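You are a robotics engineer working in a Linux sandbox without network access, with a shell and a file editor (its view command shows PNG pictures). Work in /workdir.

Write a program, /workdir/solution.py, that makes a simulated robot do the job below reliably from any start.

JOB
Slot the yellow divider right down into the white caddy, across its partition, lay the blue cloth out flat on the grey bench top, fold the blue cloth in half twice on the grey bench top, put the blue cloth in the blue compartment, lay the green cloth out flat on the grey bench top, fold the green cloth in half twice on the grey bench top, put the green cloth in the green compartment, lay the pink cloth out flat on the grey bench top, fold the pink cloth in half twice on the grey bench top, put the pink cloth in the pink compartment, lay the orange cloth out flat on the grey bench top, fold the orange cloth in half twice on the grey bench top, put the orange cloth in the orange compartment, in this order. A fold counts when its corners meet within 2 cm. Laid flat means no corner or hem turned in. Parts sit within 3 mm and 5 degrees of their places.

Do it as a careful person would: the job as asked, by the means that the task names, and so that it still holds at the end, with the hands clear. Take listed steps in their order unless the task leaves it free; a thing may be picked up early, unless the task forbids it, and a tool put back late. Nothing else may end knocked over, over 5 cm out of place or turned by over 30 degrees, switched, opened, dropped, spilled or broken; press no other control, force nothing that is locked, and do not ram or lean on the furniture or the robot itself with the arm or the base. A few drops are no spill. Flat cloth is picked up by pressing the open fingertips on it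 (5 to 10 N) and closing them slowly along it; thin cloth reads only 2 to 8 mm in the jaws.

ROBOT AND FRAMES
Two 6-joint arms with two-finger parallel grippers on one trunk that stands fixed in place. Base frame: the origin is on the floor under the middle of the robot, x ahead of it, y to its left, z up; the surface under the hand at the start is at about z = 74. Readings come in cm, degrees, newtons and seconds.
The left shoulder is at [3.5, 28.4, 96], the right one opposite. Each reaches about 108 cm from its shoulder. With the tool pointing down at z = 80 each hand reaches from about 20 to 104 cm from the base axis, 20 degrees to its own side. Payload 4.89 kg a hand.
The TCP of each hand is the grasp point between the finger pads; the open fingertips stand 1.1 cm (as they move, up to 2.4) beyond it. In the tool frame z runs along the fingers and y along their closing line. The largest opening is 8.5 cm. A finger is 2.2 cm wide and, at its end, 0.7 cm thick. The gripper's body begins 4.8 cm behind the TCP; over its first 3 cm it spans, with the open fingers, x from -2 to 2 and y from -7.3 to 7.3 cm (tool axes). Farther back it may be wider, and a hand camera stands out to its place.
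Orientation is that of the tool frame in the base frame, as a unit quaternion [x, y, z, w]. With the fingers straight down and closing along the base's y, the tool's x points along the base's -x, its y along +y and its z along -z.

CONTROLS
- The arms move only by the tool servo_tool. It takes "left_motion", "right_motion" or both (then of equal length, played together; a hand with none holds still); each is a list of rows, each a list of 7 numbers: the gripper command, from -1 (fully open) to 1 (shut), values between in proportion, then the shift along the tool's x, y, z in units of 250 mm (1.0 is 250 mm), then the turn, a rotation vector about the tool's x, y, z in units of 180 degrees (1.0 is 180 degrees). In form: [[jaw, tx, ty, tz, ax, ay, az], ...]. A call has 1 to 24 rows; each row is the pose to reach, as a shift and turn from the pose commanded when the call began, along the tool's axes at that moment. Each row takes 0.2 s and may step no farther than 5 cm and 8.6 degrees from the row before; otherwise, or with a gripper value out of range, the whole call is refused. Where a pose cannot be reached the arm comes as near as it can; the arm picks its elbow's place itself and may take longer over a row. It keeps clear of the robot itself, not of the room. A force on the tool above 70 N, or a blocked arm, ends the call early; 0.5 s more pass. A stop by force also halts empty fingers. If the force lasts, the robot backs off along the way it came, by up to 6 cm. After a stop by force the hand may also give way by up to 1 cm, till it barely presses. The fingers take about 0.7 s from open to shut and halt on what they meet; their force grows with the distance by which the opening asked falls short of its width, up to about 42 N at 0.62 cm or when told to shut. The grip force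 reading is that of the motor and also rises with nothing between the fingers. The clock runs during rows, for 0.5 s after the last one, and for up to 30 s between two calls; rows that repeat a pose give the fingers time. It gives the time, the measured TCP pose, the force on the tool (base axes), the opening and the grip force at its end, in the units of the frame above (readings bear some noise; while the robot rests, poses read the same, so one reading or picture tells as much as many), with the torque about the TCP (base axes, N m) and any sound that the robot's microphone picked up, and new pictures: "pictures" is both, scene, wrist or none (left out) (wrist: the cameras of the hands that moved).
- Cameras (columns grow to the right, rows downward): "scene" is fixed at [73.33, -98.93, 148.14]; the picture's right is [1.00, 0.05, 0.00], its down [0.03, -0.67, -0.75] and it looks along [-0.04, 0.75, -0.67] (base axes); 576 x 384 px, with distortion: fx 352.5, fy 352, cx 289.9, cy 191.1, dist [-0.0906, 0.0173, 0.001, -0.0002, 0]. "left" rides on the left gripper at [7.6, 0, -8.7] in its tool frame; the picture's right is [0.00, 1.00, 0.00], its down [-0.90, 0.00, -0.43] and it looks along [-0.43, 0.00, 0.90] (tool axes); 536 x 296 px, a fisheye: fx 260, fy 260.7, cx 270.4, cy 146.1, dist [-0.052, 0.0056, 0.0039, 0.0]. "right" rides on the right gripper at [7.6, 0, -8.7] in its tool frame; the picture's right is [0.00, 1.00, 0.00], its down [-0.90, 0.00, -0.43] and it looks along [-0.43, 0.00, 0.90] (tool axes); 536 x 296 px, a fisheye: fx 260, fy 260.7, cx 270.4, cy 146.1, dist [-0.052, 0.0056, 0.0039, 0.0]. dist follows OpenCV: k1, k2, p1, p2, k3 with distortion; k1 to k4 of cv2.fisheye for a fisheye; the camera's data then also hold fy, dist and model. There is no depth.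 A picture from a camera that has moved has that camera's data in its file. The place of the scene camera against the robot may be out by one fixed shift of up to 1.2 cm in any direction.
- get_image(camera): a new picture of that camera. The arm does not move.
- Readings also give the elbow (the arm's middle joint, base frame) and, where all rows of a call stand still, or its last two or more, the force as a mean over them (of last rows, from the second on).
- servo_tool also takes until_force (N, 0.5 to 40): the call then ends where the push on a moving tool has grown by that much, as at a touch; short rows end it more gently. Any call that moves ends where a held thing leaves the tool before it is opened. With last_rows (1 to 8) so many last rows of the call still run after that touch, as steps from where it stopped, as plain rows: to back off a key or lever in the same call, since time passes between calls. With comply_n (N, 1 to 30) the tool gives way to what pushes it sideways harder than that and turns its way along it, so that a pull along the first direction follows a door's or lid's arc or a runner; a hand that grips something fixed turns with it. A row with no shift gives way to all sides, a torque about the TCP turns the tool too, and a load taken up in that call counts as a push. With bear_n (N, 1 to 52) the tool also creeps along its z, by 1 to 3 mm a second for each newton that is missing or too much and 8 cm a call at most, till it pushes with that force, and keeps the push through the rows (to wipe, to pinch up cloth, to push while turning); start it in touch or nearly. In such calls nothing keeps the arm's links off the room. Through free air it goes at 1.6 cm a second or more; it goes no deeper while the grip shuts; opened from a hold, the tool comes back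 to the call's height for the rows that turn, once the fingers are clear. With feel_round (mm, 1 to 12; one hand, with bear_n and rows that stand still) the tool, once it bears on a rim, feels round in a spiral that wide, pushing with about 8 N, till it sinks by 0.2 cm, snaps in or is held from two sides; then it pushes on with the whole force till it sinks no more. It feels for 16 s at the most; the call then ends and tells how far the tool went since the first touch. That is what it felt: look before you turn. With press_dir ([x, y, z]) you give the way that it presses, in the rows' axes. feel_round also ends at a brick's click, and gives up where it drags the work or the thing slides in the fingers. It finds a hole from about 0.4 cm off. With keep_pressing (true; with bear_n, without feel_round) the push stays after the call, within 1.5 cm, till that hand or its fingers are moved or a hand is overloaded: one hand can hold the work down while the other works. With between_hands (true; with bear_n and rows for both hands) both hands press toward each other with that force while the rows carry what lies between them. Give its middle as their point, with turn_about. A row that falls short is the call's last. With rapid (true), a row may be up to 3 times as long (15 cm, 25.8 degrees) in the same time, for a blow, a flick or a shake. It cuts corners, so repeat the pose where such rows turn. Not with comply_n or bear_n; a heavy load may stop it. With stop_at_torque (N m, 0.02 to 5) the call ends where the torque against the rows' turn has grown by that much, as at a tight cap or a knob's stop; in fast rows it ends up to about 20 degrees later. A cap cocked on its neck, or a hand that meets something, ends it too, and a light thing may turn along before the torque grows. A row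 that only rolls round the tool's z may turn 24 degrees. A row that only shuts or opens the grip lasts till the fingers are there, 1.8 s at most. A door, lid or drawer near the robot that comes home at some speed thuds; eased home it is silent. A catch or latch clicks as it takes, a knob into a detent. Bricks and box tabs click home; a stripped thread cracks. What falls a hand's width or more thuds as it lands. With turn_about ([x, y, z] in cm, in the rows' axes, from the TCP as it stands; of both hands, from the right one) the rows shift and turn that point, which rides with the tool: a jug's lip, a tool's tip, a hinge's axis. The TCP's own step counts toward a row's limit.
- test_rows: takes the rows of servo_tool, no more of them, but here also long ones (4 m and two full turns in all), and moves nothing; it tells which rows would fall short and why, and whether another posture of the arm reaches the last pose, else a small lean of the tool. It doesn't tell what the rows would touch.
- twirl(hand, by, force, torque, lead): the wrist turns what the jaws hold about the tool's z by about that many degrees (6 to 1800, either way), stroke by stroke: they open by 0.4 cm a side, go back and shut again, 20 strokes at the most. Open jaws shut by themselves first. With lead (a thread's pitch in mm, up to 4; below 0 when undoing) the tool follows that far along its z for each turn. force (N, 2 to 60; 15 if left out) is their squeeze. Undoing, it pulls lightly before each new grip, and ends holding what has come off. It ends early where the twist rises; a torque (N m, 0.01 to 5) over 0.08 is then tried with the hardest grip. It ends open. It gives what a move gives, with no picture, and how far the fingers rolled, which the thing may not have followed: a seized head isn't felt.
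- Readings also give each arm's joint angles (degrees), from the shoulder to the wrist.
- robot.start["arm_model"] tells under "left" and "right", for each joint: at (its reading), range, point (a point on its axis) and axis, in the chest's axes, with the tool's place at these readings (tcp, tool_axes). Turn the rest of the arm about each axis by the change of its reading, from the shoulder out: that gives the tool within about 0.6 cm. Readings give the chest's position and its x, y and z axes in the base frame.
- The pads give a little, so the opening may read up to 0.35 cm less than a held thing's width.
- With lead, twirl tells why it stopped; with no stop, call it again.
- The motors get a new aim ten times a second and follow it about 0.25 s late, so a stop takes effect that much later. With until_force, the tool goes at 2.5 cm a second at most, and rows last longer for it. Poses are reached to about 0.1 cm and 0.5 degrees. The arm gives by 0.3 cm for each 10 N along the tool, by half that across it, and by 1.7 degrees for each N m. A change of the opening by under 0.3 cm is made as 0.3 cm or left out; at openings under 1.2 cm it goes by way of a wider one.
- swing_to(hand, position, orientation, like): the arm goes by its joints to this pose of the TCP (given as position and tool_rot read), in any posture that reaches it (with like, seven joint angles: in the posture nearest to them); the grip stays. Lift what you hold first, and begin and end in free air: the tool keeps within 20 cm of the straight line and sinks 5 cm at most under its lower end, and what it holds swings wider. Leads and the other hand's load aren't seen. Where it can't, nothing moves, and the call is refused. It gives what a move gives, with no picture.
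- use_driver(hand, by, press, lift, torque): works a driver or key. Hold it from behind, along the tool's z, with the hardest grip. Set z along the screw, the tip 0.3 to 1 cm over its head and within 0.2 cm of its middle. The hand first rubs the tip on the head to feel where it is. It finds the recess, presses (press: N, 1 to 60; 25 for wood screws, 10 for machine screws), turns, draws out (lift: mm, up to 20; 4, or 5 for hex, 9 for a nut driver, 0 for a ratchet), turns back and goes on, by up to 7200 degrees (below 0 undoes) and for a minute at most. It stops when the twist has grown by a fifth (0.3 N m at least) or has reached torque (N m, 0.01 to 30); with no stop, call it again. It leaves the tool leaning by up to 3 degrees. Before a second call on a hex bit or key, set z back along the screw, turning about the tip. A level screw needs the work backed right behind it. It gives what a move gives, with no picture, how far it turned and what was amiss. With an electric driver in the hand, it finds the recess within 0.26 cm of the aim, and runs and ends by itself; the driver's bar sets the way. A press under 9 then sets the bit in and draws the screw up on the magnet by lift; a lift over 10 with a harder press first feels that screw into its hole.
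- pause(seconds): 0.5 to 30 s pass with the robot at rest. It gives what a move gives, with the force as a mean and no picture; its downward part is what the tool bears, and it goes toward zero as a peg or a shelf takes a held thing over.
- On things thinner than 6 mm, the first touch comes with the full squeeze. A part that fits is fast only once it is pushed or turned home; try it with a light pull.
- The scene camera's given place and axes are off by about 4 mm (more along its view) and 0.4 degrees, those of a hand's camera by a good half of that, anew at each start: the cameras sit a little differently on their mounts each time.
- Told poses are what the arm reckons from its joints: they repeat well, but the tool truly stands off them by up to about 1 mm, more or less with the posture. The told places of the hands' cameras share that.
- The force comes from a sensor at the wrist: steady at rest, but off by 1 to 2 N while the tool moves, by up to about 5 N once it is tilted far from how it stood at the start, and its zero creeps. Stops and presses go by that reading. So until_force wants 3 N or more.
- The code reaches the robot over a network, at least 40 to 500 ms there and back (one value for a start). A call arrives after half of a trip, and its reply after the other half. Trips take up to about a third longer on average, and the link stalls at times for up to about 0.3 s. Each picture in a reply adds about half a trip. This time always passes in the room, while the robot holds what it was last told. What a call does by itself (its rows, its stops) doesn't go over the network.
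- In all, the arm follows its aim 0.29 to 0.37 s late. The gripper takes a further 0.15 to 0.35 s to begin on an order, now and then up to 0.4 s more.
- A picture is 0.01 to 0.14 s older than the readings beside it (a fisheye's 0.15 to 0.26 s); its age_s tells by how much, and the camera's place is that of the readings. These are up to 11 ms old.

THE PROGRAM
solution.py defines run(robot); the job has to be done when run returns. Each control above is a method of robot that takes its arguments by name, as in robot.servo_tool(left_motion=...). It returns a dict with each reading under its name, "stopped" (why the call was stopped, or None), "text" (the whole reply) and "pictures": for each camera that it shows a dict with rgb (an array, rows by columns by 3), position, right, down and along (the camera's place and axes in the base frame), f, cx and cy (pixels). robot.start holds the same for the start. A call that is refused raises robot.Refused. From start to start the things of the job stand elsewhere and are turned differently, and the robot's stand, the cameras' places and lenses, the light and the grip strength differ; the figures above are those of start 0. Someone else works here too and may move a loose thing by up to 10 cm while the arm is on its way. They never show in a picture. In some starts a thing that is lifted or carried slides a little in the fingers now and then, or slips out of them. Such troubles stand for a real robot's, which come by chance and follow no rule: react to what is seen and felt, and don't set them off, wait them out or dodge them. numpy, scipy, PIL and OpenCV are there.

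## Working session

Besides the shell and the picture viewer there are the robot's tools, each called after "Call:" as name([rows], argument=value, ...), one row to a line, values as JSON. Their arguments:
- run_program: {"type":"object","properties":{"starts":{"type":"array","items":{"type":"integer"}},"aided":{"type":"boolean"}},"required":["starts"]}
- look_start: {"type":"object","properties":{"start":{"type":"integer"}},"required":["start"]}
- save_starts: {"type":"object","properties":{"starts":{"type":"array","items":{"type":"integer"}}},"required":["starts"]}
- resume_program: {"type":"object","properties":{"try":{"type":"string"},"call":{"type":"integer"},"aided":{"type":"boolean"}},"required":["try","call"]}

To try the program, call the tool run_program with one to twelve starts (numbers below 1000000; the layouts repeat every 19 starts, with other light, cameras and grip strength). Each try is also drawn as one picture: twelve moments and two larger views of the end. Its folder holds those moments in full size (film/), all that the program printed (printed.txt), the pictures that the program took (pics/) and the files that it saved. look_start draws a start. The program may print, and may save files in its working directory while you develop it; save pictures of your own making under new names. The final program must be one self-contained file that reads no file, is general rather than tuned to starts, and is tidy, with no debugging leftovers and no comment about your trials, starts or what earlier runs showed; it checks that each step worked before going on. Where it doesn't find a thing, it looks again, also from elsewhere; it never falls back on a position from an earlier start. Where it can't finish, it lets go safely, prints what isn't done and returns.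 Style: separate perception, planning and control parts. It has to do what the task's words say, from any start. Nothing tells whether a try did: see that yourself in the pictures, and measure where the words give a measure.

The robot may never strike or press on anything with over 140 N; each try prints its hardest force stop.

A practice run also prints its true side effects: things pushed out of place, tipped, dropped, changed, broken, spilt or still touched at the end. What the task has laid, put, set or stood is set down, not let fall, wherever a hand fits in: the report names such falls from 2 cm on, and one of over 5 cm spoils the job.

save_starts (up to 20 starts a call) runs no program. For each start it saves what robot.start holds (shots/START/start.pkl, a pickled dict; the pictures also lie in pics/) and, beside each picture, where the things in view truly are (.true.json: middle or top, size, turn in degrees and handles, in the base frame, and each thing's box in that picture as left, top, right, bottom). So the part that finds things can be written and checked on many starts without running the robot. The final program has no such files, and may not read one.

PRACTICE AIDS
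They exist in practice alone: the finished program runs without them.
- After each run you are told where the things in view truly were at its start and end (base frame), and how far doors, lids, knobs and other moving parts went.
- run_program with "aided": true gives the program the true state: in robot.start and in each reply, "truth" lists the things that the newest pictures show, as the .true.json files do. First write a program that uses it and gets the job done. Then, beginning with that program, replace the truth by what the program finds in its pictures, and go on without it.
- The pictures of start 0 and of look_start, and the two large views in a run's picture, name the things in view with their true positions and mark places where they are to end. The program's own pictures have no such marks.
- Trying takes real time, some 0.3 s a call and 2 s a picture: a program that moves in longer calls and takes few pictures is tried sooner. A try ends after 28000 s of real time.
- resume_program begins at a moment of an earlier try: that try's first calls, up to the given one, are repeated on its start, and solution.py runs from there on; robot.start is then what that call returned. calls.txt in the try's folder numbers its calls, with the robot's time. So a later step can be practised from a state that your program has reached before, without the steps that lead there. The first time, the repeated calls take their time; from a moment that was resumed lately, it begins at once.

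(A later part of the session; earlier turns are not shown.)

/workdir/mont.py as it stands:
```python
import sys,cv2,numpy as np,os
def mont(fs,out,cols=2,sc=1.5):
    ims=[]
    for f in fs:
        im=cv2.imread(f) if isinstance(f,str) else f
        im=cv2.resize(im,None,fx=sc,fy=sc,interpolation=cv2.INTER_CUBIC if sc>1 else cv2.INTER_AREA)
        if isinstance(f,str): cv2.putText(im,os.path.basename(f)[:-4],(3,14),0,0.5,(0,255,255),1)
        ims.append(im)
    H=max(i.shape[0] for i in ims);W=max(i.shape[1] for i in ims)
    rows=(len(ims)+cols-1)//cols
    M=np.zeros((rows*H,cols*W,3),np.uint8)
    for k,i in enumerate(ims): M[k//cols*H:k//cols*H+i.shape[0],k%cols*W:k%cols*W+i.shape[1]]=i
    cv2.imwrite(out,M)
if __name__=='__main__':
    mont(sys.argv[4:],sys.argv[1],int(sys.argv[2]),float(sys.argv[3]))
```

Call:
run_program(starts=[0,2,5,10,1,4,9,12], aided=true)

```text
start 0: the program ran to its end; ended at 44 s after 17 calls; force stops 0; side effects: none; picture: runs/004_start0/film.png
truly, at the start (base frame, cm): yellow divider middle [64.0, -21.0, 77.2], turned -90.0 degrees; blue cloth middle [54.8, 20.2, 75.8], its own corners [[59.8, 21.9, 74.1], [52.1, 24.3, 74.1], [45.1, 11.2, 74.3], [65.0, 14.9, 74.1]], 36% lying open; grey bench top top [70.0, -12.7, 74.0], turned -90.0 degrees; blue compartment top [55.6, -33.6, 74.4], turned -90.0 degrees; green cloth middle [74.4, 30.7, 75.7], its own corners [[78.0, 31.1, 74.1], [74.8, 24.8, 74.1], [80.7, 28.3, 77.3], [77.4, 41.4, 74.1]], 24% lying open; green compartment top [55.6, -50.4, 74.4], turned -90.0 degrees; pink cloth middle [86.8, 13.5, 75.4], its own corners [[82.6, 21.9, 74.1], [83.2, 12.2, 74.1], [92.4, 2.2, 74.1], [97.4, 11.3, 74.5]], 29% lying open; pink compartment top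 [72.4, -33.6, 74.4], turned -90.0 degrees; orange cloth middle [86.2, -12.5, 75.5], its own corners [[84.2, -3.5, 74.1], [90.4, -11.4, 74.1], [91.0, -22.7, 74.5], [74.4, -9.6, 74.1]], 38% lying open; orange compartment top [72.4, -50.4, 74.4], turned -90.0 degrees; white cloth caddy middle [64.0, -42.0, 76.0], turned -90.0 degrees; divider stand middle [64.0, -21.0, 75.1], turned -90.0 degrees
truly, at the end (base frame, cm): yellow divider middle [64.0, -21.0, 77.2], turned -90.0 degrees; blue cloth middle [55.6, -0.2, 74.4], its own corners [[39.3, 1.0, 72.3], [52.2, -8.4, 75.6], [74.5, 0.2, 75.1], [50.6, 8.2, 74.1]], 50% lying open; grey bench top top [70.0, -12.7, 74.0], turned -90.0 degrees; blue compartment top [55.6, -33.6, 74.4], turned -90.0 degrees; green cloth middle [74.4, 30.7, 75.7], its own corners [[78.0, 31.1, 74.1], [74.8, 24.8, 74.1], [80.7, 28.3, 77.3], [77.4, 41.4, 74.1]], 24% lying open; green compartment top [55.6, -50.4, 74.4], turned -90.0 degrees; pink cloth middle [86.8, 13.5, 75.4], its own corners [[82.6, 21.9, 74.1], [83.2, 12.2, 74.1], [92.4, 2.2, 74.1], [97.4, 11.3, 74.5]], 29% lying open; pink compartment top [72.4, -33.6, 74.4], turned -90.0 degrees; orange cloth middle [86.2, -12.5, 75.5], its own corners [[84.2, -3.5, 74.1], [90.4, -11.4, 74.1], [91.0, -22.7, 74.5], [74.4, -9.6, 74.1]], 38% lying open; orange compartment top [72.4, -50.4, 74.4], turned -90.0 degrees; white cloth caddy middle [64.0, -42.0, 76.0], turned -90.0 degrees; divider stand middle [64.0, -21.0, 75.1], turned -90.0 degrees

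start 2: the program crashed; ended at 31 s after 16 calls; force stops 0; side effects: cloth blue is still touched; picture: runs/004_start2/film.png
truly, at the start (base frame, cm): yellow divider middle [59.0, -21.0, 77.2], turned -90.0 degrees; blue cloth middle [49.7, 20.2, 75.8], its own corners [[54.8, 21.9, 74.1], [47.1, 24.4, 74.1], [40.1, 11.2, 74.3], [60.0, 14.9, 74.1]], 36% lying open; grey bench top top [65.0, -12.7, 74.0], turned -90.0 degrees; blue compartment top [50.6, -33.6, 74.4], turned -90.0 degrees; green cloth middle [69.5, 30.8, 75.8], its own corners [[71.8, 30.5, 74.1], [69.8, 24.2, 74.3], [74.8, 31.1, 78.0], [73.5, 40.8, 74.1]], 22% lying open; green compartment top [50.6, -50.4, 74.4], turned -90.0 degrees; pink cloth middle [82.7, 11.2, 75.4], its own corners [[78.9, 18.1, 74.1], [79.5, 10.3, 74.1], [89.2, -0.2, 74.1], [80.2, 9.2, 75.0]], 22% lying open; pink compartment top [67.4, -33.6, 74.4], turned -90.0 degrees; orange cloth middle [81.2, -12.5, 75.5], its own corners [[79.2, -3.4, 74.1], [85.4, -11.4, 74.1], [86.0, -22.7, 74.5], [69.4, -9.6, 74.1]], 38% lying open; orange compartment top [67.4, -50.4, 74.4], turned -90.0 degrees; white cloth caddy middle [59.0, -42.0, 76.0], turned -90.0 degrees; divider stand middle [59.0, -21.0, 75.1], turned -90.0 degrees
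truly, at the end (base frame, cm): yellow divider middle [59.0, -21.0, 77.2], turned -90.0 degrees; blue cloth middle [37.9, 6.0, 99.8], its own corners [[39.5, 9.8, 83.4], [37.3, -1.1, 95.4], [41.3, 2.5, 115.2], [38.2, 1.7, 93.9]], 13% lying open; grey bench top top [65.0, -12.7, 74.0], turned -90.0 degrees; blue compartment top [50.6, -33.6, 74.4], turned -90.0 degrees; green cloth middle [69.5, 30.8, 75.8], its own corners [[71.8, 30.5, 74.1], [69.8, 24.2, 74.3], [74.8, 31.1, 78.0], [73.5, 40.8, 74.1]], 22% lying open; green compartment top [50.6, -50.4, 74.4], turned -90.0 degrees; pink cloth middle [82.7, 11.2, 75.4], its own corners [[78.9, 18.1, 74.1], [79.5, 10.3, 74.1], [89.2, -0.2, 74.1], [80.2, 9.2, 75.0]], 22% lying open; pink compartment top [67.4, -33.6, 74.4], turned -90.0 degrees; orange cloth middle [81.2, -12.5, 75.5], its own corners [[79.2, -3.4, 74.1], [85.4, -11.4, 74.1], [86.0, -22.7, 74.5], [69.4, -9.6, 74.1]], 38% lying open; orange compartment top [67.4, -50.4, 74.4], turned -90.0 degrees; white cloth caddy middle [59.0, -42.0, 76.0], turned -90.0 degrees; divider stand middle [59.0, -21.0, 75.1], turned -90.0 degrees
Traceback (most recent call last):
  File "solution.py", line 106, in run
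    a.move(left=[((ex - 6, y0, 115), tool(ye)), ((ex - 6, y0, 80),), ((ex + 31, y0, 77.5),)], step=3.5, pictures="both"); a.log("drag"); show(a, name)
    ~~~~~~^^^^^^^^^^^^^^^^^^^^^^^^^^^^^^^^^^^^^^^^^^^^^^^^^^^^^^^^^^^^^^^^^^^^^^^^^^^^^^^^^^^^^^^^^^^^^^^^^^^^^^^^^^^^^^
  File "solution.py", line 72, in move
    return s.play(paths, **kw)
           ~~~~~~^^^^^^^^^^^^^
  File "solution.py", line 49, in play
    s.r = s.robot.servo_tool(**args); s.note(s.r)
          ~~~~~~~~~~~~~~~~~~^^^^^^^^
Refused: row 1 steps farther than a row can; nothing moved

start 5: the program ran to its end; ended at 50 s after 18 calls; force stops 0; side effects: none; picture: runs/004_start5/film.png
truly, at the start (base frame, cm): yellow divider middle [59.0, -21.0, 77.2], turned -90.0 degrees; blue cloth middle [49.8, 20.2, 75.8], its own corners [[54.8, 21.9, 74.1], [47.1, 24.3, 74.1], [40.1, 11.2, 74.3], [60.0, 14.9, 74.1]], 36% lying open; grey bench top top [65.0, -12.7, 74.0], turned -90.0 degrees; blue compartment top [50.6, -33.6, 74.4], turned -90.0 degrees; green cloth middle [68.7, 31.3, 75.6], its own corners [[72.4, 31.1, 74.1], [70.9, 25.6, 75.1], [74.0, 28.1, 77.6], [72.6, 41.5, 74.1]], 23% lying open; green compartment top [50.6, -50.4, 74.4], turned -90.0 degrees; pink cloth middle [82.3, 12.7, 75.6], its own corners [[77.6, 19.2, 74.1], [76.0, 10.8, 74.1], [89.5, 2.1, 74.1], [92.6, 12.0, 74.4]], 28% lying open; pink compartment top [67.4, -33.6, 74.4], turned -90.0 degrees; orange cloth middle [81.2, -12.5, 75.5], its own corners [[79.2, -3.5, 74.1], [85.4, -11.4, 74.1], [86.0, -22.7, 74.5], [69.4, -9.6, 74.1]], 38% lying open; orange compartment top [67.4, -50.4, 74.4], turned -90.0 degrees; divider stand middle [59.0, -21.0, 75.1], turned -90.0 degrees; white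 cloth caddy middle [59.0, -42.0, 76.0], turned -90.0 degrees
truly, at the end (base frame, cm): yellow divider middle [59.0, -21.0, 77.2], turned -90.0 degrees; blue cloth middle [53.0, -0.5, 74.2], its own corners [[47.3, 6.4, 74.1], [35.8, -0.9, 75.4], [54.1, -17.2, 74.4], [70.7, 0.8, 74.1]], 85% lying open; grey bench top top [65.0, -12.7, 74.0], turned -90.0 degrees; blue compartment top [50.6, -33.6, 74.4], turned -90.0 degrees; green cloth middle [68.7, 31.3, 75.6], its own corners [[72.4, 31.1, 74.1], [70.9, 25.6, 75.1], [74.0, 28.1, 77.6], [72.6, 41.5, 74.1]], 23% lying open; green compartment top [50.6, -50.4, 74.4], turned -90.0 degrees; pink cloth middle [82.3, 12.7, 75.6], its own corners [[77.6, 19.2, 74.1], [76.0, 10.8, 74.1], [89.5, 2.1, 74.1], [92.6, 12.0, 74.4]], 28% lying open; pink compartment top [67.4, -33.6, 74.4], turned -90.0 degrees; orange cloth middle [81.2, -12.5, 75.5], its own corners [[79.2, -3.5, 74.1], [85.4, -11.4, 74.1], [86.0, -22.7, 74.5], [69.4, -9.6, 74.1]], 38% lying open; orange compartment top [67.4, -50.4, 74.4], turned -90.0 degrees; white cloth caddy middle [59.0, -42.0, 76.0], turned -90.0 degrees; divider stand middle [59.0, -21.0, 75.1], turned -90.0 degrees

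start 10: the program ran to its end; ended at 40 s after 17 calls; force stops 0; side effects: none; picture: runs/004_start10/film.png
truly, at the start (base frame, cm): yellow divider middle [64.0, -21.0, 77.2], turned -90.0 degrees; blue cloth middle [54.8, 20.2, 75.8], its own corners [[59.8, 21.9, 74.1], [52.1, 24.3, 74.1], [45.1, 11.2, 74.3], [65.0, 14.9, 74.1]], 36% lying open; grey bench top top [70.0, -12.7, 74.0], turned -90.0 degrees; blue compartment top [55.6, -33.6, 74.4], turned -90.0 degrees; green cloth middle [80.4, 28.5, 75.5], its own corners [[83.7, 26.8, 74.1], [77.7, 21.7, 74.1], [86.9, 29.8, 74.4], [88.0, 37.0, 74.1]], 26% lying open; green compartment top [55.6, -50.4, 74.4], turned -90.0 degrees; pink cloth middle [84.5, 9.3, 75.8], its own corners [[80.9, 16.1, 74.1], [80.7, 7.9, 74.1], [92.4, -1.5, 74.1], [79.7, 10.7, 77.8]], 26% lying open; pink compartment top [72.4, -33.6, 74.4], turned -90.0 degrees; orange cloth middle [86.2, -12.5, 75.5], its own corners [[84.2, -3.5, 74.1], [90.4, -11.4, 74.1], [91.0, -22.7, 74.5], [74.4, -9.6, 74.1]], 38% lying open; orange compartment top [72.4, -50.4, 74.4], turned -90.0 degrees; white cloth caddy middle [64.0, -42.0, 76.0], turned -90.0 degrees; divider stand middle [64.0, -21.0, 75.1], turned -90.0 degrees
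truly, at the end (base frame, cm): yellow divider middle [64.0, -21.0, 77.2], turned -90.0 degrees; blue cloth middle [54.9, 20.2, 75.8], its own corners [[59.8, 21.9, 74.1], [52.1, 24.3, 74.1], [45.1, 11.2, 74.3], [65.5, 15.2, 74.1]], 37% lying open; grey bench top top [70.0, -12.7, 74.0], turned -90.0 degrees; blue compartment top [55.6, -33.6, 74.4], turned -90.0 degrees; green cloth middle [80.4, 28.5, 75.5], its own corners [[83.7, 26.8, 74.1], [77.7, 21.7, 74.1], [86.9, 29.8, 74.4], [88.0, 37.0, 74.1]], 26% lying open; green compartment top [55.6, -50.4, 74.4], turned -90.0 degrees; pink cloth middle [84.5, 9.3, 75.8], its own corners [[80.9, 16.1, 74.1], [80.7, 7.9, 74.1], [92.4, -1.5, 74.1], [79.7, 10.7, 77.8]], 26% lying open; pink compartment top [72.4, -33.6, 74.4], turned -90.0 degrees; orange cloth middle [86.2, -12.5, 75.5], its own corners [[84.2, -3.5, 74.1], [90.4, -11.4, 74.1], [91.0, -22.7, 74.5], [74.4, -9.6, 74.1]], 38% lying open; orange compartment top [72.4, -50.4, 74.4], turned -90.0 degrees; white cloth caddy middle [64.0, -42.0, 76.0], turned -90.0 degrees; divider stand middle [64.0, -21.0, 75.1], turned -90.0 degrees

start 1: the program ran to its end; ended at 40 s after 17 calls; force stops 0; side effects: none; picture: runs/004_start1/film.png
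truly, at the start (base frame, cm): yellow divider middle [64.0, -16.0, 77.2], turned -90.0 degrees; blue cloth middle [54.7, 25.2, 75.8], its own corners [[59.8, 26.9, 74.1], [52.1, 29.4, 74.1], [45.1, 16.2, 74.3], [65.0, 19.9, 74.1]], 36% lying open; grey bench top top [70.0, -7.7, 74.0], turned -90.0 degrees; blue compartment top [55.6, -28.6, 74.4], turned -90.0 degrees; green cloth middle [74.1, 36.4, 75.7], its own corners [[77.2, 35.9, 74.1], [71.4, 27.7, 76.2], [79.7, 33.1, 78.0], [76.8, 47.7, 74.1]], 25% lying open; green compartment top [55.6, -45.4, 74.4], turned -90.0 degrees; pink cloth middle [90.0, 17.8, 75.4], its own corners [[85.2, 23.8, 74.1], [84.4, 16.1, 74.1], [97.6, 8.2, 74.1], [98.3, 11.3, 74.2]], 26% lying open; pink compartment top [72.4, -28.6, 74.4], turned -90.0 degrees; orange cloth middle [86.2, -7.5, 75.5], its own corners [[84.2, 1.6, 74.1], [90.4, -6.4, 74.1], [91.0, -17.7, 74.5], [74.4, -4.6, 74.1]], 38% lying open; orange compartment top [72.4, -45.4, 74.4], turned -90.0 degrees; white cloth caddy middle [64.0, -37.0, 76.0], turned -90.0 degrees; divider stand middle [64.0, -16.0, 75.1], turned -90.0 degrees
truly, at the end (base frame, cm): yellow divider middle [64.0, -16.0, 77.2], turned -90.0 degrees; blue cloth middle [57.7, 5.8, 74.4], its own corners [[41.6, -1.6, 74.1], [52.1, 2.3, 74.6], [75.6, 5.1, 74.6], [53.7, 16.7, 74.1]], 49% lying open; grey bench top top [70.0, -7.7, 74.0], turned -90.0 degrees; blue compartment top [55.6, -28.6, 74.4], turned -90.0 degrees; green cloth middle [74.1, 36.4, 75.7], its own corners [[77.2, 35.9, 74.1], [71.4, 27.7, 76.2], [79.7, 33.1, 78.0], [76.8, 47.7, 74.1]], 25% lying open; green compartment top [55.6, -45.4, 74.4], turned -90.0 degrees; pink cloth middle [90.0, 17.8, 75.4], its own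 corners [[85.2, 23.8, 74.1], [84.4, 16.1, 74.1], [97.6, 8.2, 74.1], [98.3, 11.3, 74.2]], 26% lying open; pink compartment top [72.4, -28.6, 74.4], turned -90.0 degrees; orange cloth middle [86.2, -7.5, 75.5], its own corners [[84.2, 1.6, 74.1], [90.4, -6.4, 74.1], [91.0, -17.7, 74.5], [74.4, -4.6, 74.1]], 38% lying open; orange compartment top [72.4, -45.4, 74.4], turned -90.0 degrees; white cloth caddy middle [64.0, -37.0, 76.0], turned -90.0 degrees; divider stand middle [64.0, -16.0, 75.1], turned -90.0 degrees

start 4: the program ran to its end; ended at 55 s after 18 calls; force stops 0; side effects: none; picture: runs/004_start4/film.png
truly, at the start (base frame, cm): yellow divider middle [54.0, -21.0, 77.2], turned -90.0 degrees; blue cloth middle [44.8, 20.2, 75.8], its own corners [[49.8, 21.9, 74.1], [42.1, 24.3, 74.1], [35.1, 11.2, 74.3], [55.0, 14.9, 74.1]], 36% lying open; grey bench top top [60.0, -12.7, 74.0], turned -90.0 degrees; blue compartment top [45.6, -33.6, 74.4], turned -90.0 degrees; green cloth middle [64.0, 30.6, 75.8], its own corners [[67.1, 31.2, 74.1], [64.9, 24.2, 74.1], [69.5, 27.4, 77.5], [69.0, 39.3, 74.1]], 23% lying open; green compartment top [45.6, -50.4, 74.4], turned -90.0 degrees; pink cloth middle [78.2, 12.8, 75.4], its own corners [[73.9, 19.4, 74.1], [71.7, 11.4, 74.1], [84.6, 2.1, 74.1], [87.1, 7.4, 74.5]], 29% lying open; pink compartment top [62.4, -33.6, 74.4], turned -90.0 degrees; orange cloth middle [76.2, -12.5, 75.5], its own corners [[74.2, -3.5, 74.1], [80.4, -11.4, 74.1], [81.0, -22.7, 74.5], [64.4, -9.6, 74.1]], 38% lying open; orange compartment top [62.4, -50.4, 74.4], turned -90.0 degrees; divider stand middle [54.0, -21.0, 75.1], turned -90.0 degrees; white cloth caddy middle [54.0, -42.0, 76.0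], turned -90.0 degrees
truly, at the end (base frame, cm): yellow divider middle [54.0, -21.0, 77.2], turned -90.0 degrees; blue cloth middle [45.7, 20.4, 75.8], its own corners [[49.8, 21.9, 74.1], [42.0, 24.3, 74.1], [44.5, 10.3, 74.1], [55.0, 14.9, 74.1]], 26% lying open; grey bench top top [60.0, -12.7, 74.0], turned -90.0 degrees; blue compartment top [45.6, -33.6, 74.4], turned -90.0 degrees; green cloth middle [64.0, 30.6, 75.8], its own corners [[67.1, 31.2, 74.1], [64.9, 24.2, 74.1], [69.5, 27.4, 77.5], [69.0, 39.3, 74.1]], 23% lying open; green compartment top [45.6, -50.4, 74.4], turned -90.0 degrees; pink cloth middle [78.2, 12.8, 75.4], its own corners [[73.9, 19.4, 74.1], [71.7, 11.4, 74.1], [84.6, 2.1, 74.1], [87.1, 7.4, 74.5]], 29% lying open; pink compartment top [62.4, -33.6, 74.4], turned -90.0 degrees; orange cloth middle [48.1, 0.3, 74.4], its own corners [[43.5, -6.6, 74.1], [31.4, -1.3, 75.5], [46.5, 15.6, 77.5], [65.3, 0.8, 74.1]], 83% lying open; orange compartment top [62.4, -50.4, 74.4], turned -90.0 degrees; white cloth caddy middle [54.0, -42.0, 76.0], turned -90.0 degrees; divider stand middle [54.0, -21.0, 75.1], turned -90.0 degrees

start 9: the program crashed; ended at 28 s after 15 calls; force stops 0; side effects: none; picture: runs/004_start9/film.png
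truly, at the start (base frame, cm): yellow divider middle [54.0, -16.0, 77.2], turned -90.0 degrees; blue cloth middle [44.8, 25.2, 75.8], its own corners [[49.8, 26.9, 74.1], [42.1, 29.3, 74.1], [35.1, 16.2, 74.3], [55.0, 19.9, 74.1]], 36% lying open; grey bench top top [60.0, -7.7, 74.0], turned -90.0 degrees; blue compartment top [45.6, -28.6, 74.4], turned -90.0 degrees; green cloth middle [63.8, 36.5, 75.6], its own corners [[67.5, 36.3, 74.1], [65.3, 29.6, 74.3], [69.4, 35.0, 77.9], [67.6, 46.0, 74.1]], 23% lying open; green compartment top [45.6, -45.4, 74.4], turned -90.0 degrees; pink cloth middle [76.7, 16.8, 75.6], its own corners [[73.0, 23.8, 74.1], [71.7, 15.9, 74.1], [82.7, 5.8, 74.1], [85.5, 11.7, 75.4]], 24% lying open; pink compartment top [62.4, -28.6, 74.4], turned -90.0 degrees; orange cloth middle [76.2, -7.5, 75.5], its own corners [[74.2, 1.5, 74.1], [80.4, -6.4, 74.1], [81.0, -17.7, 74.5], [64.4, -4.6, 74.1]], 38% lying open; orange compartment top [62.4, -45.4, 74.4], turned -90.0 degrees; divider stand middle [54.0, -16.0, 75.1], turned -90.0 degrees; white cloth caddy middle [54.0, -37.0, 76.0], turned -90.0 degrees
truly, at the end (base frame, cm): yellow divider middle [54.0, -16.0, 77.2], turned -90.0 degrees; blue cloth middle [44.8, 25.2, 75.8], its own corners [[49.8, 26.9, 74.1], [42.1, 29.3, 74.1], [35.1, 16.2, 74.3], [55.0, 19.9, 74.1]], 36% lying open; grey bench top top [60.0, -7.7, 74.0], turned -90.0 degrees; blue compartment top [45.6, -28.6, 74.4], turned -90.0 degrees; green cloth middle [63.8, 36.5, 75.6], its own corners [[67.5, 36.3, 74.1], [65.3, 29.6, 74.3], [69.4, 35.0, 77.9], [67.6, 46.0, 74.1]], 23% lying open; green compartment top [45.6, -45.4, 74.4], turned -90.0 degrees; pink cloth middle [76.7, 16.8, 75.6], its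 own corners [[73.0, 23.8, 74.1], [71.7, 15.9, 74.1], [82.7, 5.8, 74.1], [85.5, 11.7, 75.4]], 24% lying open; pink compartment top [62.4, -28.6, 74.4], turned -90.0 degrees; orange cloth middle [76.1, -7.5, 75.5], its own corners [[74.2, 1.6, 74.1], [80.4, -6.4, 74.1], [80.1, -18.6, 74.5], [64.2, -3.8, 74.1]], 38% lying open; orange compartment top [62.4, -45.4, 74.4], turned -90.0 degrees; white cloth caddy middle [54.0, -37.0, 76.0], turned -90.0 degrees; divider stand middle [54.0, -16.0, 75.1], turned -90.0 degrees
Traceback (most recent call last):
  File "solution.py", line 106, in run
    a.move(left=[((ex - 6, y0, 115), tool(ye)), ((ex - 6, y0, 80),), ((ex + 31, y0, 77.5),)], step=3.5, pictures="both"); a.log("drag"); show(a, name)
    ~~~~~~^^^^^^^^^^^^^^^^^^^^^^^^^^^^^^^^^^^^^^^^^^^^^^^^^^^^^^^^^^^^^^^^^^^^^^^^^^^^^^^^^^^^^^^^^^^^^^^^^^^^^^^^^^^^^^
  File "solution.py", line 72, in move
    return s.play(paths, **kw)
           ~~~~~~^^^^^^^^^^^^^
  File "solution.py", line 49, in play
    s.r = s.robot.servo_tool(**args); s.note(s.r)
          ~~~~~~~~~~~~~~~~~~^^^^^^^^
Refused: row 1 steps farther than a row can; nothing moved

start 12: the program crashed; ended at 30 s after 15 calls; force stops 0; side effects: cloth orange is still touched; picture: runs/004_start12/film.png
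truly, at the start (base frame, cm): yellow divider middle [54.0, -21.0, 77.2], turned -90.0 degrees; blue cloth middle [44.7, 20.2, 75.8], its own corners [[49.8, 21.9, 74.1], [42.1, 24.3, 74.1], [35.1, 11.2, 74.3], [55.0, 14.9, 74.1]], 36% lying open; grey bench top top [60.0, -12.7, 74.0], turned -90.0 degrees; blue compartment top [45.6, -33.6, 74.4], turned -90.0 degrees; green cloth middle [69.9, 36.3, 75.6], its own corners [[73.8, 35.2, 74.1], [70.4, 29.0, 74.6], [75.6, 34.9, 78.0], [75.5, 45.7, 74.1]], 26% lying open; green compartment top [45.6, -50.4, 74.4], turned -90.0 degrees; pink cloth middle [77.1, 14.5, 75.3], its own corners [[72.6, 20.5, 74.1], [68.6, 15.1, 74.7], [82.6, 2.8, 74.1], [76.8, 13.4, 75.1]], 23% lying open; pink compartment top [62.4, -33.6, 74.4], turned -90.0 degrees; orange cloth middle [76.2, -12.5, 75.5], its own corners [[74.2, -3.4, 74.1], [80.4, -11.4, 74.1], [81.0, -22.7, 74.5], [64.4, -9.6, 74.1]], 38% lying open; orange compartment top [62.4, -50.4, 74.4], turned -90.0 degrees; white cloth caddy middle [54.0, -42.0, 76.0], turned -90.0 degrees; divider stand middle [54.0, -21.0, 75.1], turned -90.0 degrees
truly, at the end (base frame, cm): yellow divider middle [54.0, -21.0, 77.2], turned -90.0 degrees; blue cloth middle [44.7, 20.2, 75.8], its own corners [[49.8, 21.9, 74.1], [42.1, 24.3, 74.1], [35.1, 11.2, 74.3], [55.0, 14.9, 74.1]], 36% lying open; grey bench top top [60.0, -12.7, 74.0], turned -90.0 degrees; blue compartment top [45.6, -33.6, 74.4], turned -90.0 degrees; green cloth middle [69.9, 36.3, 75.6], its own corners [[73.8, 35.2, 74.1], [70.4, 29.0, 74.6], [75.6, 34.9, 78.0], [75.5, 45.7, 74.1]], 26% lying open; green compartment top [45.6, -50.4, 74.4], turned -90.0 degrees; pink cloth middle [77.1, 14.5, 75.3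], its own corners [[72.6, 20.5, 74.1], [68.6, 15.1, 74.7], [82.6, 2.8, 74.1], [76.8, 13.4, 75.1]], 23% lying open; pink compartment top [62.4, -33.6, 74.4], turned -90.0 degrees; orange cloth middle [27.6, 1.4, 97.2], its own corners [[33.7, 4.3, 91.1], [21.3, -0.1, 82.1], [35.2, 3.8, 93.1], [29.3, 0.3, 113.1]], 18% lying open; orange compartment top [62.4, -50.4, 74.4], turned -90.0 degrees; white cloth caddy middle [54.0, -42.0, 76.0], turned -90.0 degrees; divider stand middle [54.0, -21.0, 75.1], turned -90.0 degrees
Traceback (most recent call last):
  File "solution.py", line 106, in run
    a.move(left=[((ex - 6, y0, 115), tool(ye)), ((ex - 6, y0, 80),), ((ex + 31, y0, 77.5),)], step=3.5, pictures="both"); a.log("drag"); show(a, name)
    ~~~~~~^^^^^^^^^^^^^^^^^^^^^^^^^^^^^^^^^^^^^^^^^^^^^^^^^^^^^^^^^^^^^^^^^^^^^^^^^^^^^^^^^^^^^^^^^^^^^^^^^^^^^^^^^^^^^^
  File "solution.py", line 72, in move
    return s.play(paths, **kw)
           ~~~~~~^^^^^^^^^^^^^
  File "solution.py", line 49, in play
    s.r = s.robot.servo_tool(**args); s.note(s.r)
          ~~~~~~~~~~~~~~~~~~^^^^^^^^
Refused: row 1 steps farther than a row can; nothing moved
```

```bash
cd /workdir; ls runs/004_start0 runs/004_start0/pics/*.png; cat runs/004_start0/log.txt; for d in runs/004*; do head -1 $d/log.txt; tail -1 $d/log.txt; grep ">>" $d/log.txt; done
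```

```text
runs/004_start0/pics/000_left.png
runs/004_start0/pics/000_right.png
runs/004_start0/pics/000_scene.png
runs/004_start0/pics/002_left.png
runs/004_start0/pics/005_left.png
runs/004_start0/pics/006_left.png
runs/004_start0/pics/007_left.png
runs/004_start0/pics/007_right.png
runs/004_start0/pics/007_scene.png
runs/004_start0/pics/009_right.png
runs/004_start0/pics/012_right.png
runs/004_start0/pics/014_right.png
runs/004_start0/pics/019_left.png
runs/004_start0/pics/019_scene.png
runs/004_start0/pics/021_left.png
runs/004_start0/pics/021_scene.png

runs/004_start0:
calls.txt
film
film.png
log.txt
pics
printed.txt
solution.py
start 0 1798086422.0464017
[5s t=4.7] above  | l: p=[46.19, 11.9, 77.24] F=[0.0, -0.7, 0.8] w=3.52 g=0.0  | r: p=[45.0, -44.99, 105.02] F=[0.1, 0.5, -0.2] w=8.52 g=0.0
[8s t=6.3] press  | l: p=[46.24, 11.92, 76.43] F=[-0.8, -0.1, 5.2] w=3.52 g=0.3  | r: p=[44.99, -44.98, 105.02] F=[-0.2, 0.1, -0.4] w=8.52 g=0.1
[18s t=9.3] shut  | l: p=[46.29, 11.96, 76.54] F=[1.1, 0.1, 5.3] w=0.16 g=41.3  | r: p=[44.99, -44.98, 105.02] F=[-0.1, 0.4, -0.1] w=8.52 g=0.0
    blue cloth [[59.8, 22.2, 74.1], [51.5, 23.9, 74.1], [46.3, 12.0, 74.3], [65.3, 14.9, 74.1]] 0.39 79.7 [54.4, 19.8, 75.7]
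[24s t=11.0] lift  | l: p=[46.11, 11.92, 81.77] F=[0.2, -1.0, -0.3] w=0.16 g=42.0  | r: p=[45.0, -44.98, 105.02] F=[0.2, -0.4, 0.3] w=8.52 g=0.1
    blue cloth [[59.8, 22.3, 74.1], [51.4, 23.8, 74.1], [46.1, 11.9, 79.6], [65.4, 14.9, 74.1]] 0.38 79.7 [54.3, 19.7, 75.9]
[53s t=15.6] hang  | l: p=[55.09, 9.89, 119.96] F=[-0.5, -0.5, -0.3] w=0.16 g=41.9  | r: p=[55.0, -15.07, 105.97] F=[-0.5, 1.8, 3.1] w=8.52 g=0.1
    blue cloth [[59.9, 6.8, 82.2], [54.4, 13.7, 93.3], [55.1, 9.9, 117.8], [63.3, 9.4, 94.7]] 0.14 117.8 [58.1, 8.3, 98.9]
[73s t=18.8] turn  | l: p=[55.09, 9.89, 119.95] F=[0.0, -0.6, -0.3] w=0.16 g=41.5  | r: p=[55.01, -15.06, 105.96] F=[-0.2, 1.8, 3.1] w=8.52 g=0.0
    blue cloth [[57.6, 6.4, 81.8], [49.3, 5.1, 94.3], [55.0, 9.9, 117.8], [51.7, 14.0, 94.1]] 0.11 117.8 [56.0, 9.5, 98.7]
[91s t=22.0] turn  | l: p=[55.1, 9.89, 119.93] F=[0.2, 0.0, -0.5] w=0.12 g=41.7  | r: p=[55.01, -15.06, 105.96] F=[0.0, 1.8, 2.9] w=8.52 g=0.0
    blue cloth [[56.3, 10.3, 81.0], [56.8, 3.5, 93.8], [55.1, 9.8, 117.7], [50.6, 12.4, 93.1]] 0.11 117.7 [55.4, 10.0, 98.0]
[111s t=25.1] turn  | l: p=[55.09, 9.88, 119.94] F=[0.1, 1.2, -0.6] w=0.12 g=41.1  | r: p=[55.01, -15.06, 105.96] F=[-0.1, 1.9, 2.9] w=8.52 g=0.0
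    blue cloth [[55.6, 9.0, 81.1], [59.0, 3.3, 94.8], [55.1, 9.8, 117.8], [49.3, 12.8, 93.9]] 0.12 117.8 [55.4, 9.6, 98.2]
[168s t=37.2] drag  | l: p=[73.95, 0.27, 77.51] F=[-0.9, -0.4, 2.9] w=0.12 g=42.1  | r: p=[45.17, -45.03, 105.06] F=[-0.3, -0.7, 0.0] w=8.52 g=0.1
    blue cloth [[39.4, 1.0, 72.1], [52.2, -8.4, 75.6], [73.9, 0.2, 75.4], [50.6, 8.2, 74.1]] 0.5 75.9 [55.6, -0.2, 74.4]
[176s t=40.0] open  | l: p=[74.01, 0.29, 77.48] F=[-0.7, -1.1, -0.2] w=3.52 g=0.1  | r: p=[45.17, -45.03, 105.06] F=[-0.7, -0.5, 0.1] w=8.52 g=0.0
[182s t=43.8] look  | l: p=[64.89, 0.53, 107.92] F=[-0.3, -0.9, -0.8] w=8.48 g=0.0  | r: p=[45.18, -45.04, 105.05] F=[-0.1, -0.1, -0.1] w=8.52 g=0.0
    blue cloth [[39.3, 1.0, 72.3], [52.2, -8.4, 75.6], [74.5, 0.2, 75.1], [50.6, 8.2, 74.1]] 0.5 75.9 [55.6, -0.2, 74.4]
1798086604.0648806
start 0 1798086422.0464017
1798086604.0648806
start 1 1798086423.1127858
1798086549.513366
start 10 1798086498.4400952
1798086564.4427774
start 12 1798086435.4709675
    orange cloth [[60.3, 7.8, 95.5], [53.6, 16.7, 86.6], [59.8, 5.7, 97.8], [54.9, 9.3, 117.7]] 0.17 118.8 [55.7, 11.9, 101.9]
start 2 1798086494.5427136
    blue cloth [[59.9, 10.9, 86.6], [49.2, 13.5, 98.6], [54.2, 8.0, 118.5], [51.6, 12.2, 97.2]] 0.13 118.9 [56.4, 12.3, 103.0]
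start 4 1798086451.7641706
1798086611.6864212
start 5 1798086450.3956528
1798086598.5329638
start 9 1798086431.101567
    orange cloth [[74.2, 1.6, 74.1], [80.4, -6.4, 74.1], [80.1, -18.6, 74.5], [64.2, -3.8, 74.1]] 0.38 78.9 [76.1, -7.5, 75.5]
```

```bash
cd /workdir; p=runs/004_start0/pics; python3 mont.py v/a.png 3 1.1 $p/002_left.png $p/005_left.png $p/006_left.png $p/007_left.png $p/007_right.png $p/009_right.png $p/012_right.png $p/014_right.png $p/019_left.png $(for s in 0 1 4 5; do ls runs/004_start$s/pics/*left.png | tail -1; done) $(ls runs/004_start5/pics/*right.png | tail -4) $(ls runs/004_start10/pics/*left.png | head -3 | tail -1); for s in 2 5 10 1 4 9 12; do echo $s; grep -A1 -E "shut|hang" runs/004_start$s/log.txt | cut -c1-130; done
```

```text
2
[18s t=9.0] shut  | l: p=[41.88, 12.25, 76.56] F=[0.2, 0.5, 6.1] w=0.23 g=26.8  | r: p=[44.97, -44.94, 104.97] F=[0.1, 0.0, -0.5] 
    blue cloth [[54.8, 22.1, 74.1], [46.7, 24.1, 74.1], [40.1, 11.1, 75.2], [60.1, 15.0, 74.1]] 0.34 79.8 [49.6, 20.0, 75.8]
--
[53s t=16.9] hang  | l: p=[55.0, 9.98, 120.0] F=[-0.6, 0.4, -0.1] w=0.23 g=26.8  | r: p=[54.99, -14.97, 106.03] F=[-1.4, 0.9, 0.2]
    blue cloth [[53.1, 5.6, 86.7], [62.4, 11.0, 99.0], [54.1, 11.9, 118.5], [59.8, 10.5, 97.5]] 0.13 119.0 [56.0, 7.1, 103.2]
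5
[24s t=10.6] shut  | l: p=[58.74, 14.88, 76.54] F=[-0.7, -1.9, 7.0] w=0.21 g=26.1  | r: p=[44.97, -44.96, 105.01] F=[-0.3, -0.3, 0
    blue cloth [[54.8, 21.9, 74.1], [47.1, 24.2, 74.1], [39.8, 11.1, 74.3], [59.0, 15.0, 74.0]] 0.39 79.9 [50.2, 20.1, 75.8]
--
[65s t=21.2] hang  | l: p=[54.9, 10.02, 120.06] F=[-0.1, -0.2, -0.4] w=0.21 g=25.7  | r: p=[54.95, -15.0, 106.04] F=[0.1, 7.9, 4.3
    blue cloth [[50.4, 8.6, 96.6], [55.4, 10.9, 85.5], [59.4, 11.9, 97.3], [54.3, 9.8, 117.0]] 0.14 118.6 [54.7, 10.0, 101.4]
10
[18s t=8.7] shut  | l: p=[63.05, 14.99, 76.57] F=[-0.5, 0.5, 6.7] w=0.0 g=27.2  | r: p=[44.97, -45.0, 104.99] F=[0.5, -0.2, -0.7] 
    blue cloth [[59.8, 21.9, 74.1], [52.1, 24.3, 74.1], [45.1, 11.2, 74.3], [65.3, 14.3, 74.1]] 0.36 79.8 [54.9, 20.2, 75.8]
--
[33s t=15.4] hang  | l: p=[55.22, 10.14, 120.09] F=[1.0, 0.0, 0.1] w=0.0 g=27.5  | r: p=[55.06, -15.05, 106.01] F=[-0.5, 1.4, -0.2
    blue cloth [[59.8, 21.9, 74.1], [52.1, 24.3, 74.1], [45.1, 11.2, 74.3], [65.5, 15.2, 74.1]] 0.37 79.8 [54.9, 20.2, 75.8]
1
[19s t=8.9] shut  | l: p=[46.76, 17.18, 76.56] F=[1.1, -0.2, 8.1] w=0.23 g=38.7  | r: p=[44.95, -44.93, 105.04] F=[0.3, 0.6, 0.6] 
    blue cloth [[59.8, 27.3, 74.1], [51.5, 28.9, 74.1], [45.6, 17.4, 74.2], [65.4, 20.0, 74.1]] 0.37 79.8 [54.5, 24.8, 75.7]
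--
[53s t=14.9] hang  | l: p=[54.88, 9.86, 119.99] F=[-0.8, 0.0, -1.1] w=0.23 g=38.8  | r: p=[55.08, -15.12, 105.95] F=[-0.8, 0.8, -0
    blue cloth [[61.7, 9.5, 86.5], [55.7, 8.7, 95.6], [54.4, 11.0, 117.6], [52.7, 9.6, 98.1]] 0.12 118.9 [56.8, 7.0, 102.5]
4
[37s t=15.4] shut  | l: p=[65.7, -10.06, 76.51] F=[0.2, -0.5, 6.4] w=0.24 g=14.0  | r: p=[44.98, -44.97, 105.02] F=[0.9, -0.2, -0.
    orange cloth [[74.3, -3.0, 74.1], [80.4, -11.4, 74.1], [81.0, -22.7, 74.5], [65.7, -10.1, 74.4]] 0.39 79.2 [75.8, -12.4, 75.5]
--
[72s t=25.3] hang  | l: p=[54.95, 9.99, 119.95] F=[-0.2, -0.1, 0.5] w=0.24 g=13.7  | r: p=[55.04, -14.97, 106.06] F=[0.7, 1.5, -2.
    orange cloth [[60.7, 8.6, 96.2], [54.0, 12.3, 85.6], [49.8, 12.7, 96.4], [55.0, 10.2, 117.9]] 0.16 119.0 [54.6, 11.0, 101.3]
9
[17s t=8.5] shut  | l: p=[66.33, -5.33, 76.59] F=[0.4, -1.0, 6.2] w=0.0 g=15.3  | r: p=[44.97, -44.99, 104.99] F=[0.0, -0.1, 0.6] 
    orange cloth [[74.2, 1.6, 74.1], [80.4, -6.4, 74.1], [80.1, -18.6, 74.5], [64.4, -3.9, 74.1]] 0.37 79.0 [76.0, -7.5, 75.5]
--
[37s t=14.4] hang  | l: p=[55.17, 10.06, 120.0] F=[0.4, 0.2, -0.1] w=0.0 g=15.6  | r: p=[55.02, -15.03, 105.94] F=[4.4, 2.7, 3.5] 
    orange cloth [[74.2, 1.6, 74.1], [80.4, -6.4, 74.1], [80.1, -18.6, 74.5], [64.2, -3.8, 74.1]] 0.38 78.9 [76.1, -7.5, 75.5]
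12
[20s t=8.8] shut  | l: p=[66.17, -10.21, 76.6] F=[-0.6, 0.5, 6.2] w=0.24 g=36.7  | r: p=[44.96, -44.98, 104.97] F=[-0.3, 0.1, -0.4
    orange cloth [[74.2, -3.2, 74.1], [80.4, -11.4, 74.1], [81.0, -22.7, 74.5], [65.7, -9.3, 74.3]] 0.36 79.0 [76.1, -12.4, 75.6]
--
[52s t=15.7] hang  | l: p=[55.19, 10.0, 120.02] F=[-0.1, -0.4, -0.6] w=0.24 g=37.3  | r: p=[55.02, -15.05, 106.03] F=[1.4, 1.5, -1
    orange cloth [[50.0, 11.4, 95.3], [59.5, 4.8, 86.7], [49.4, 13.0, 98.3], [54.8, 10.9, 117.7]] 0.17 118.8 [55.9, 8.5, 102.0]
```

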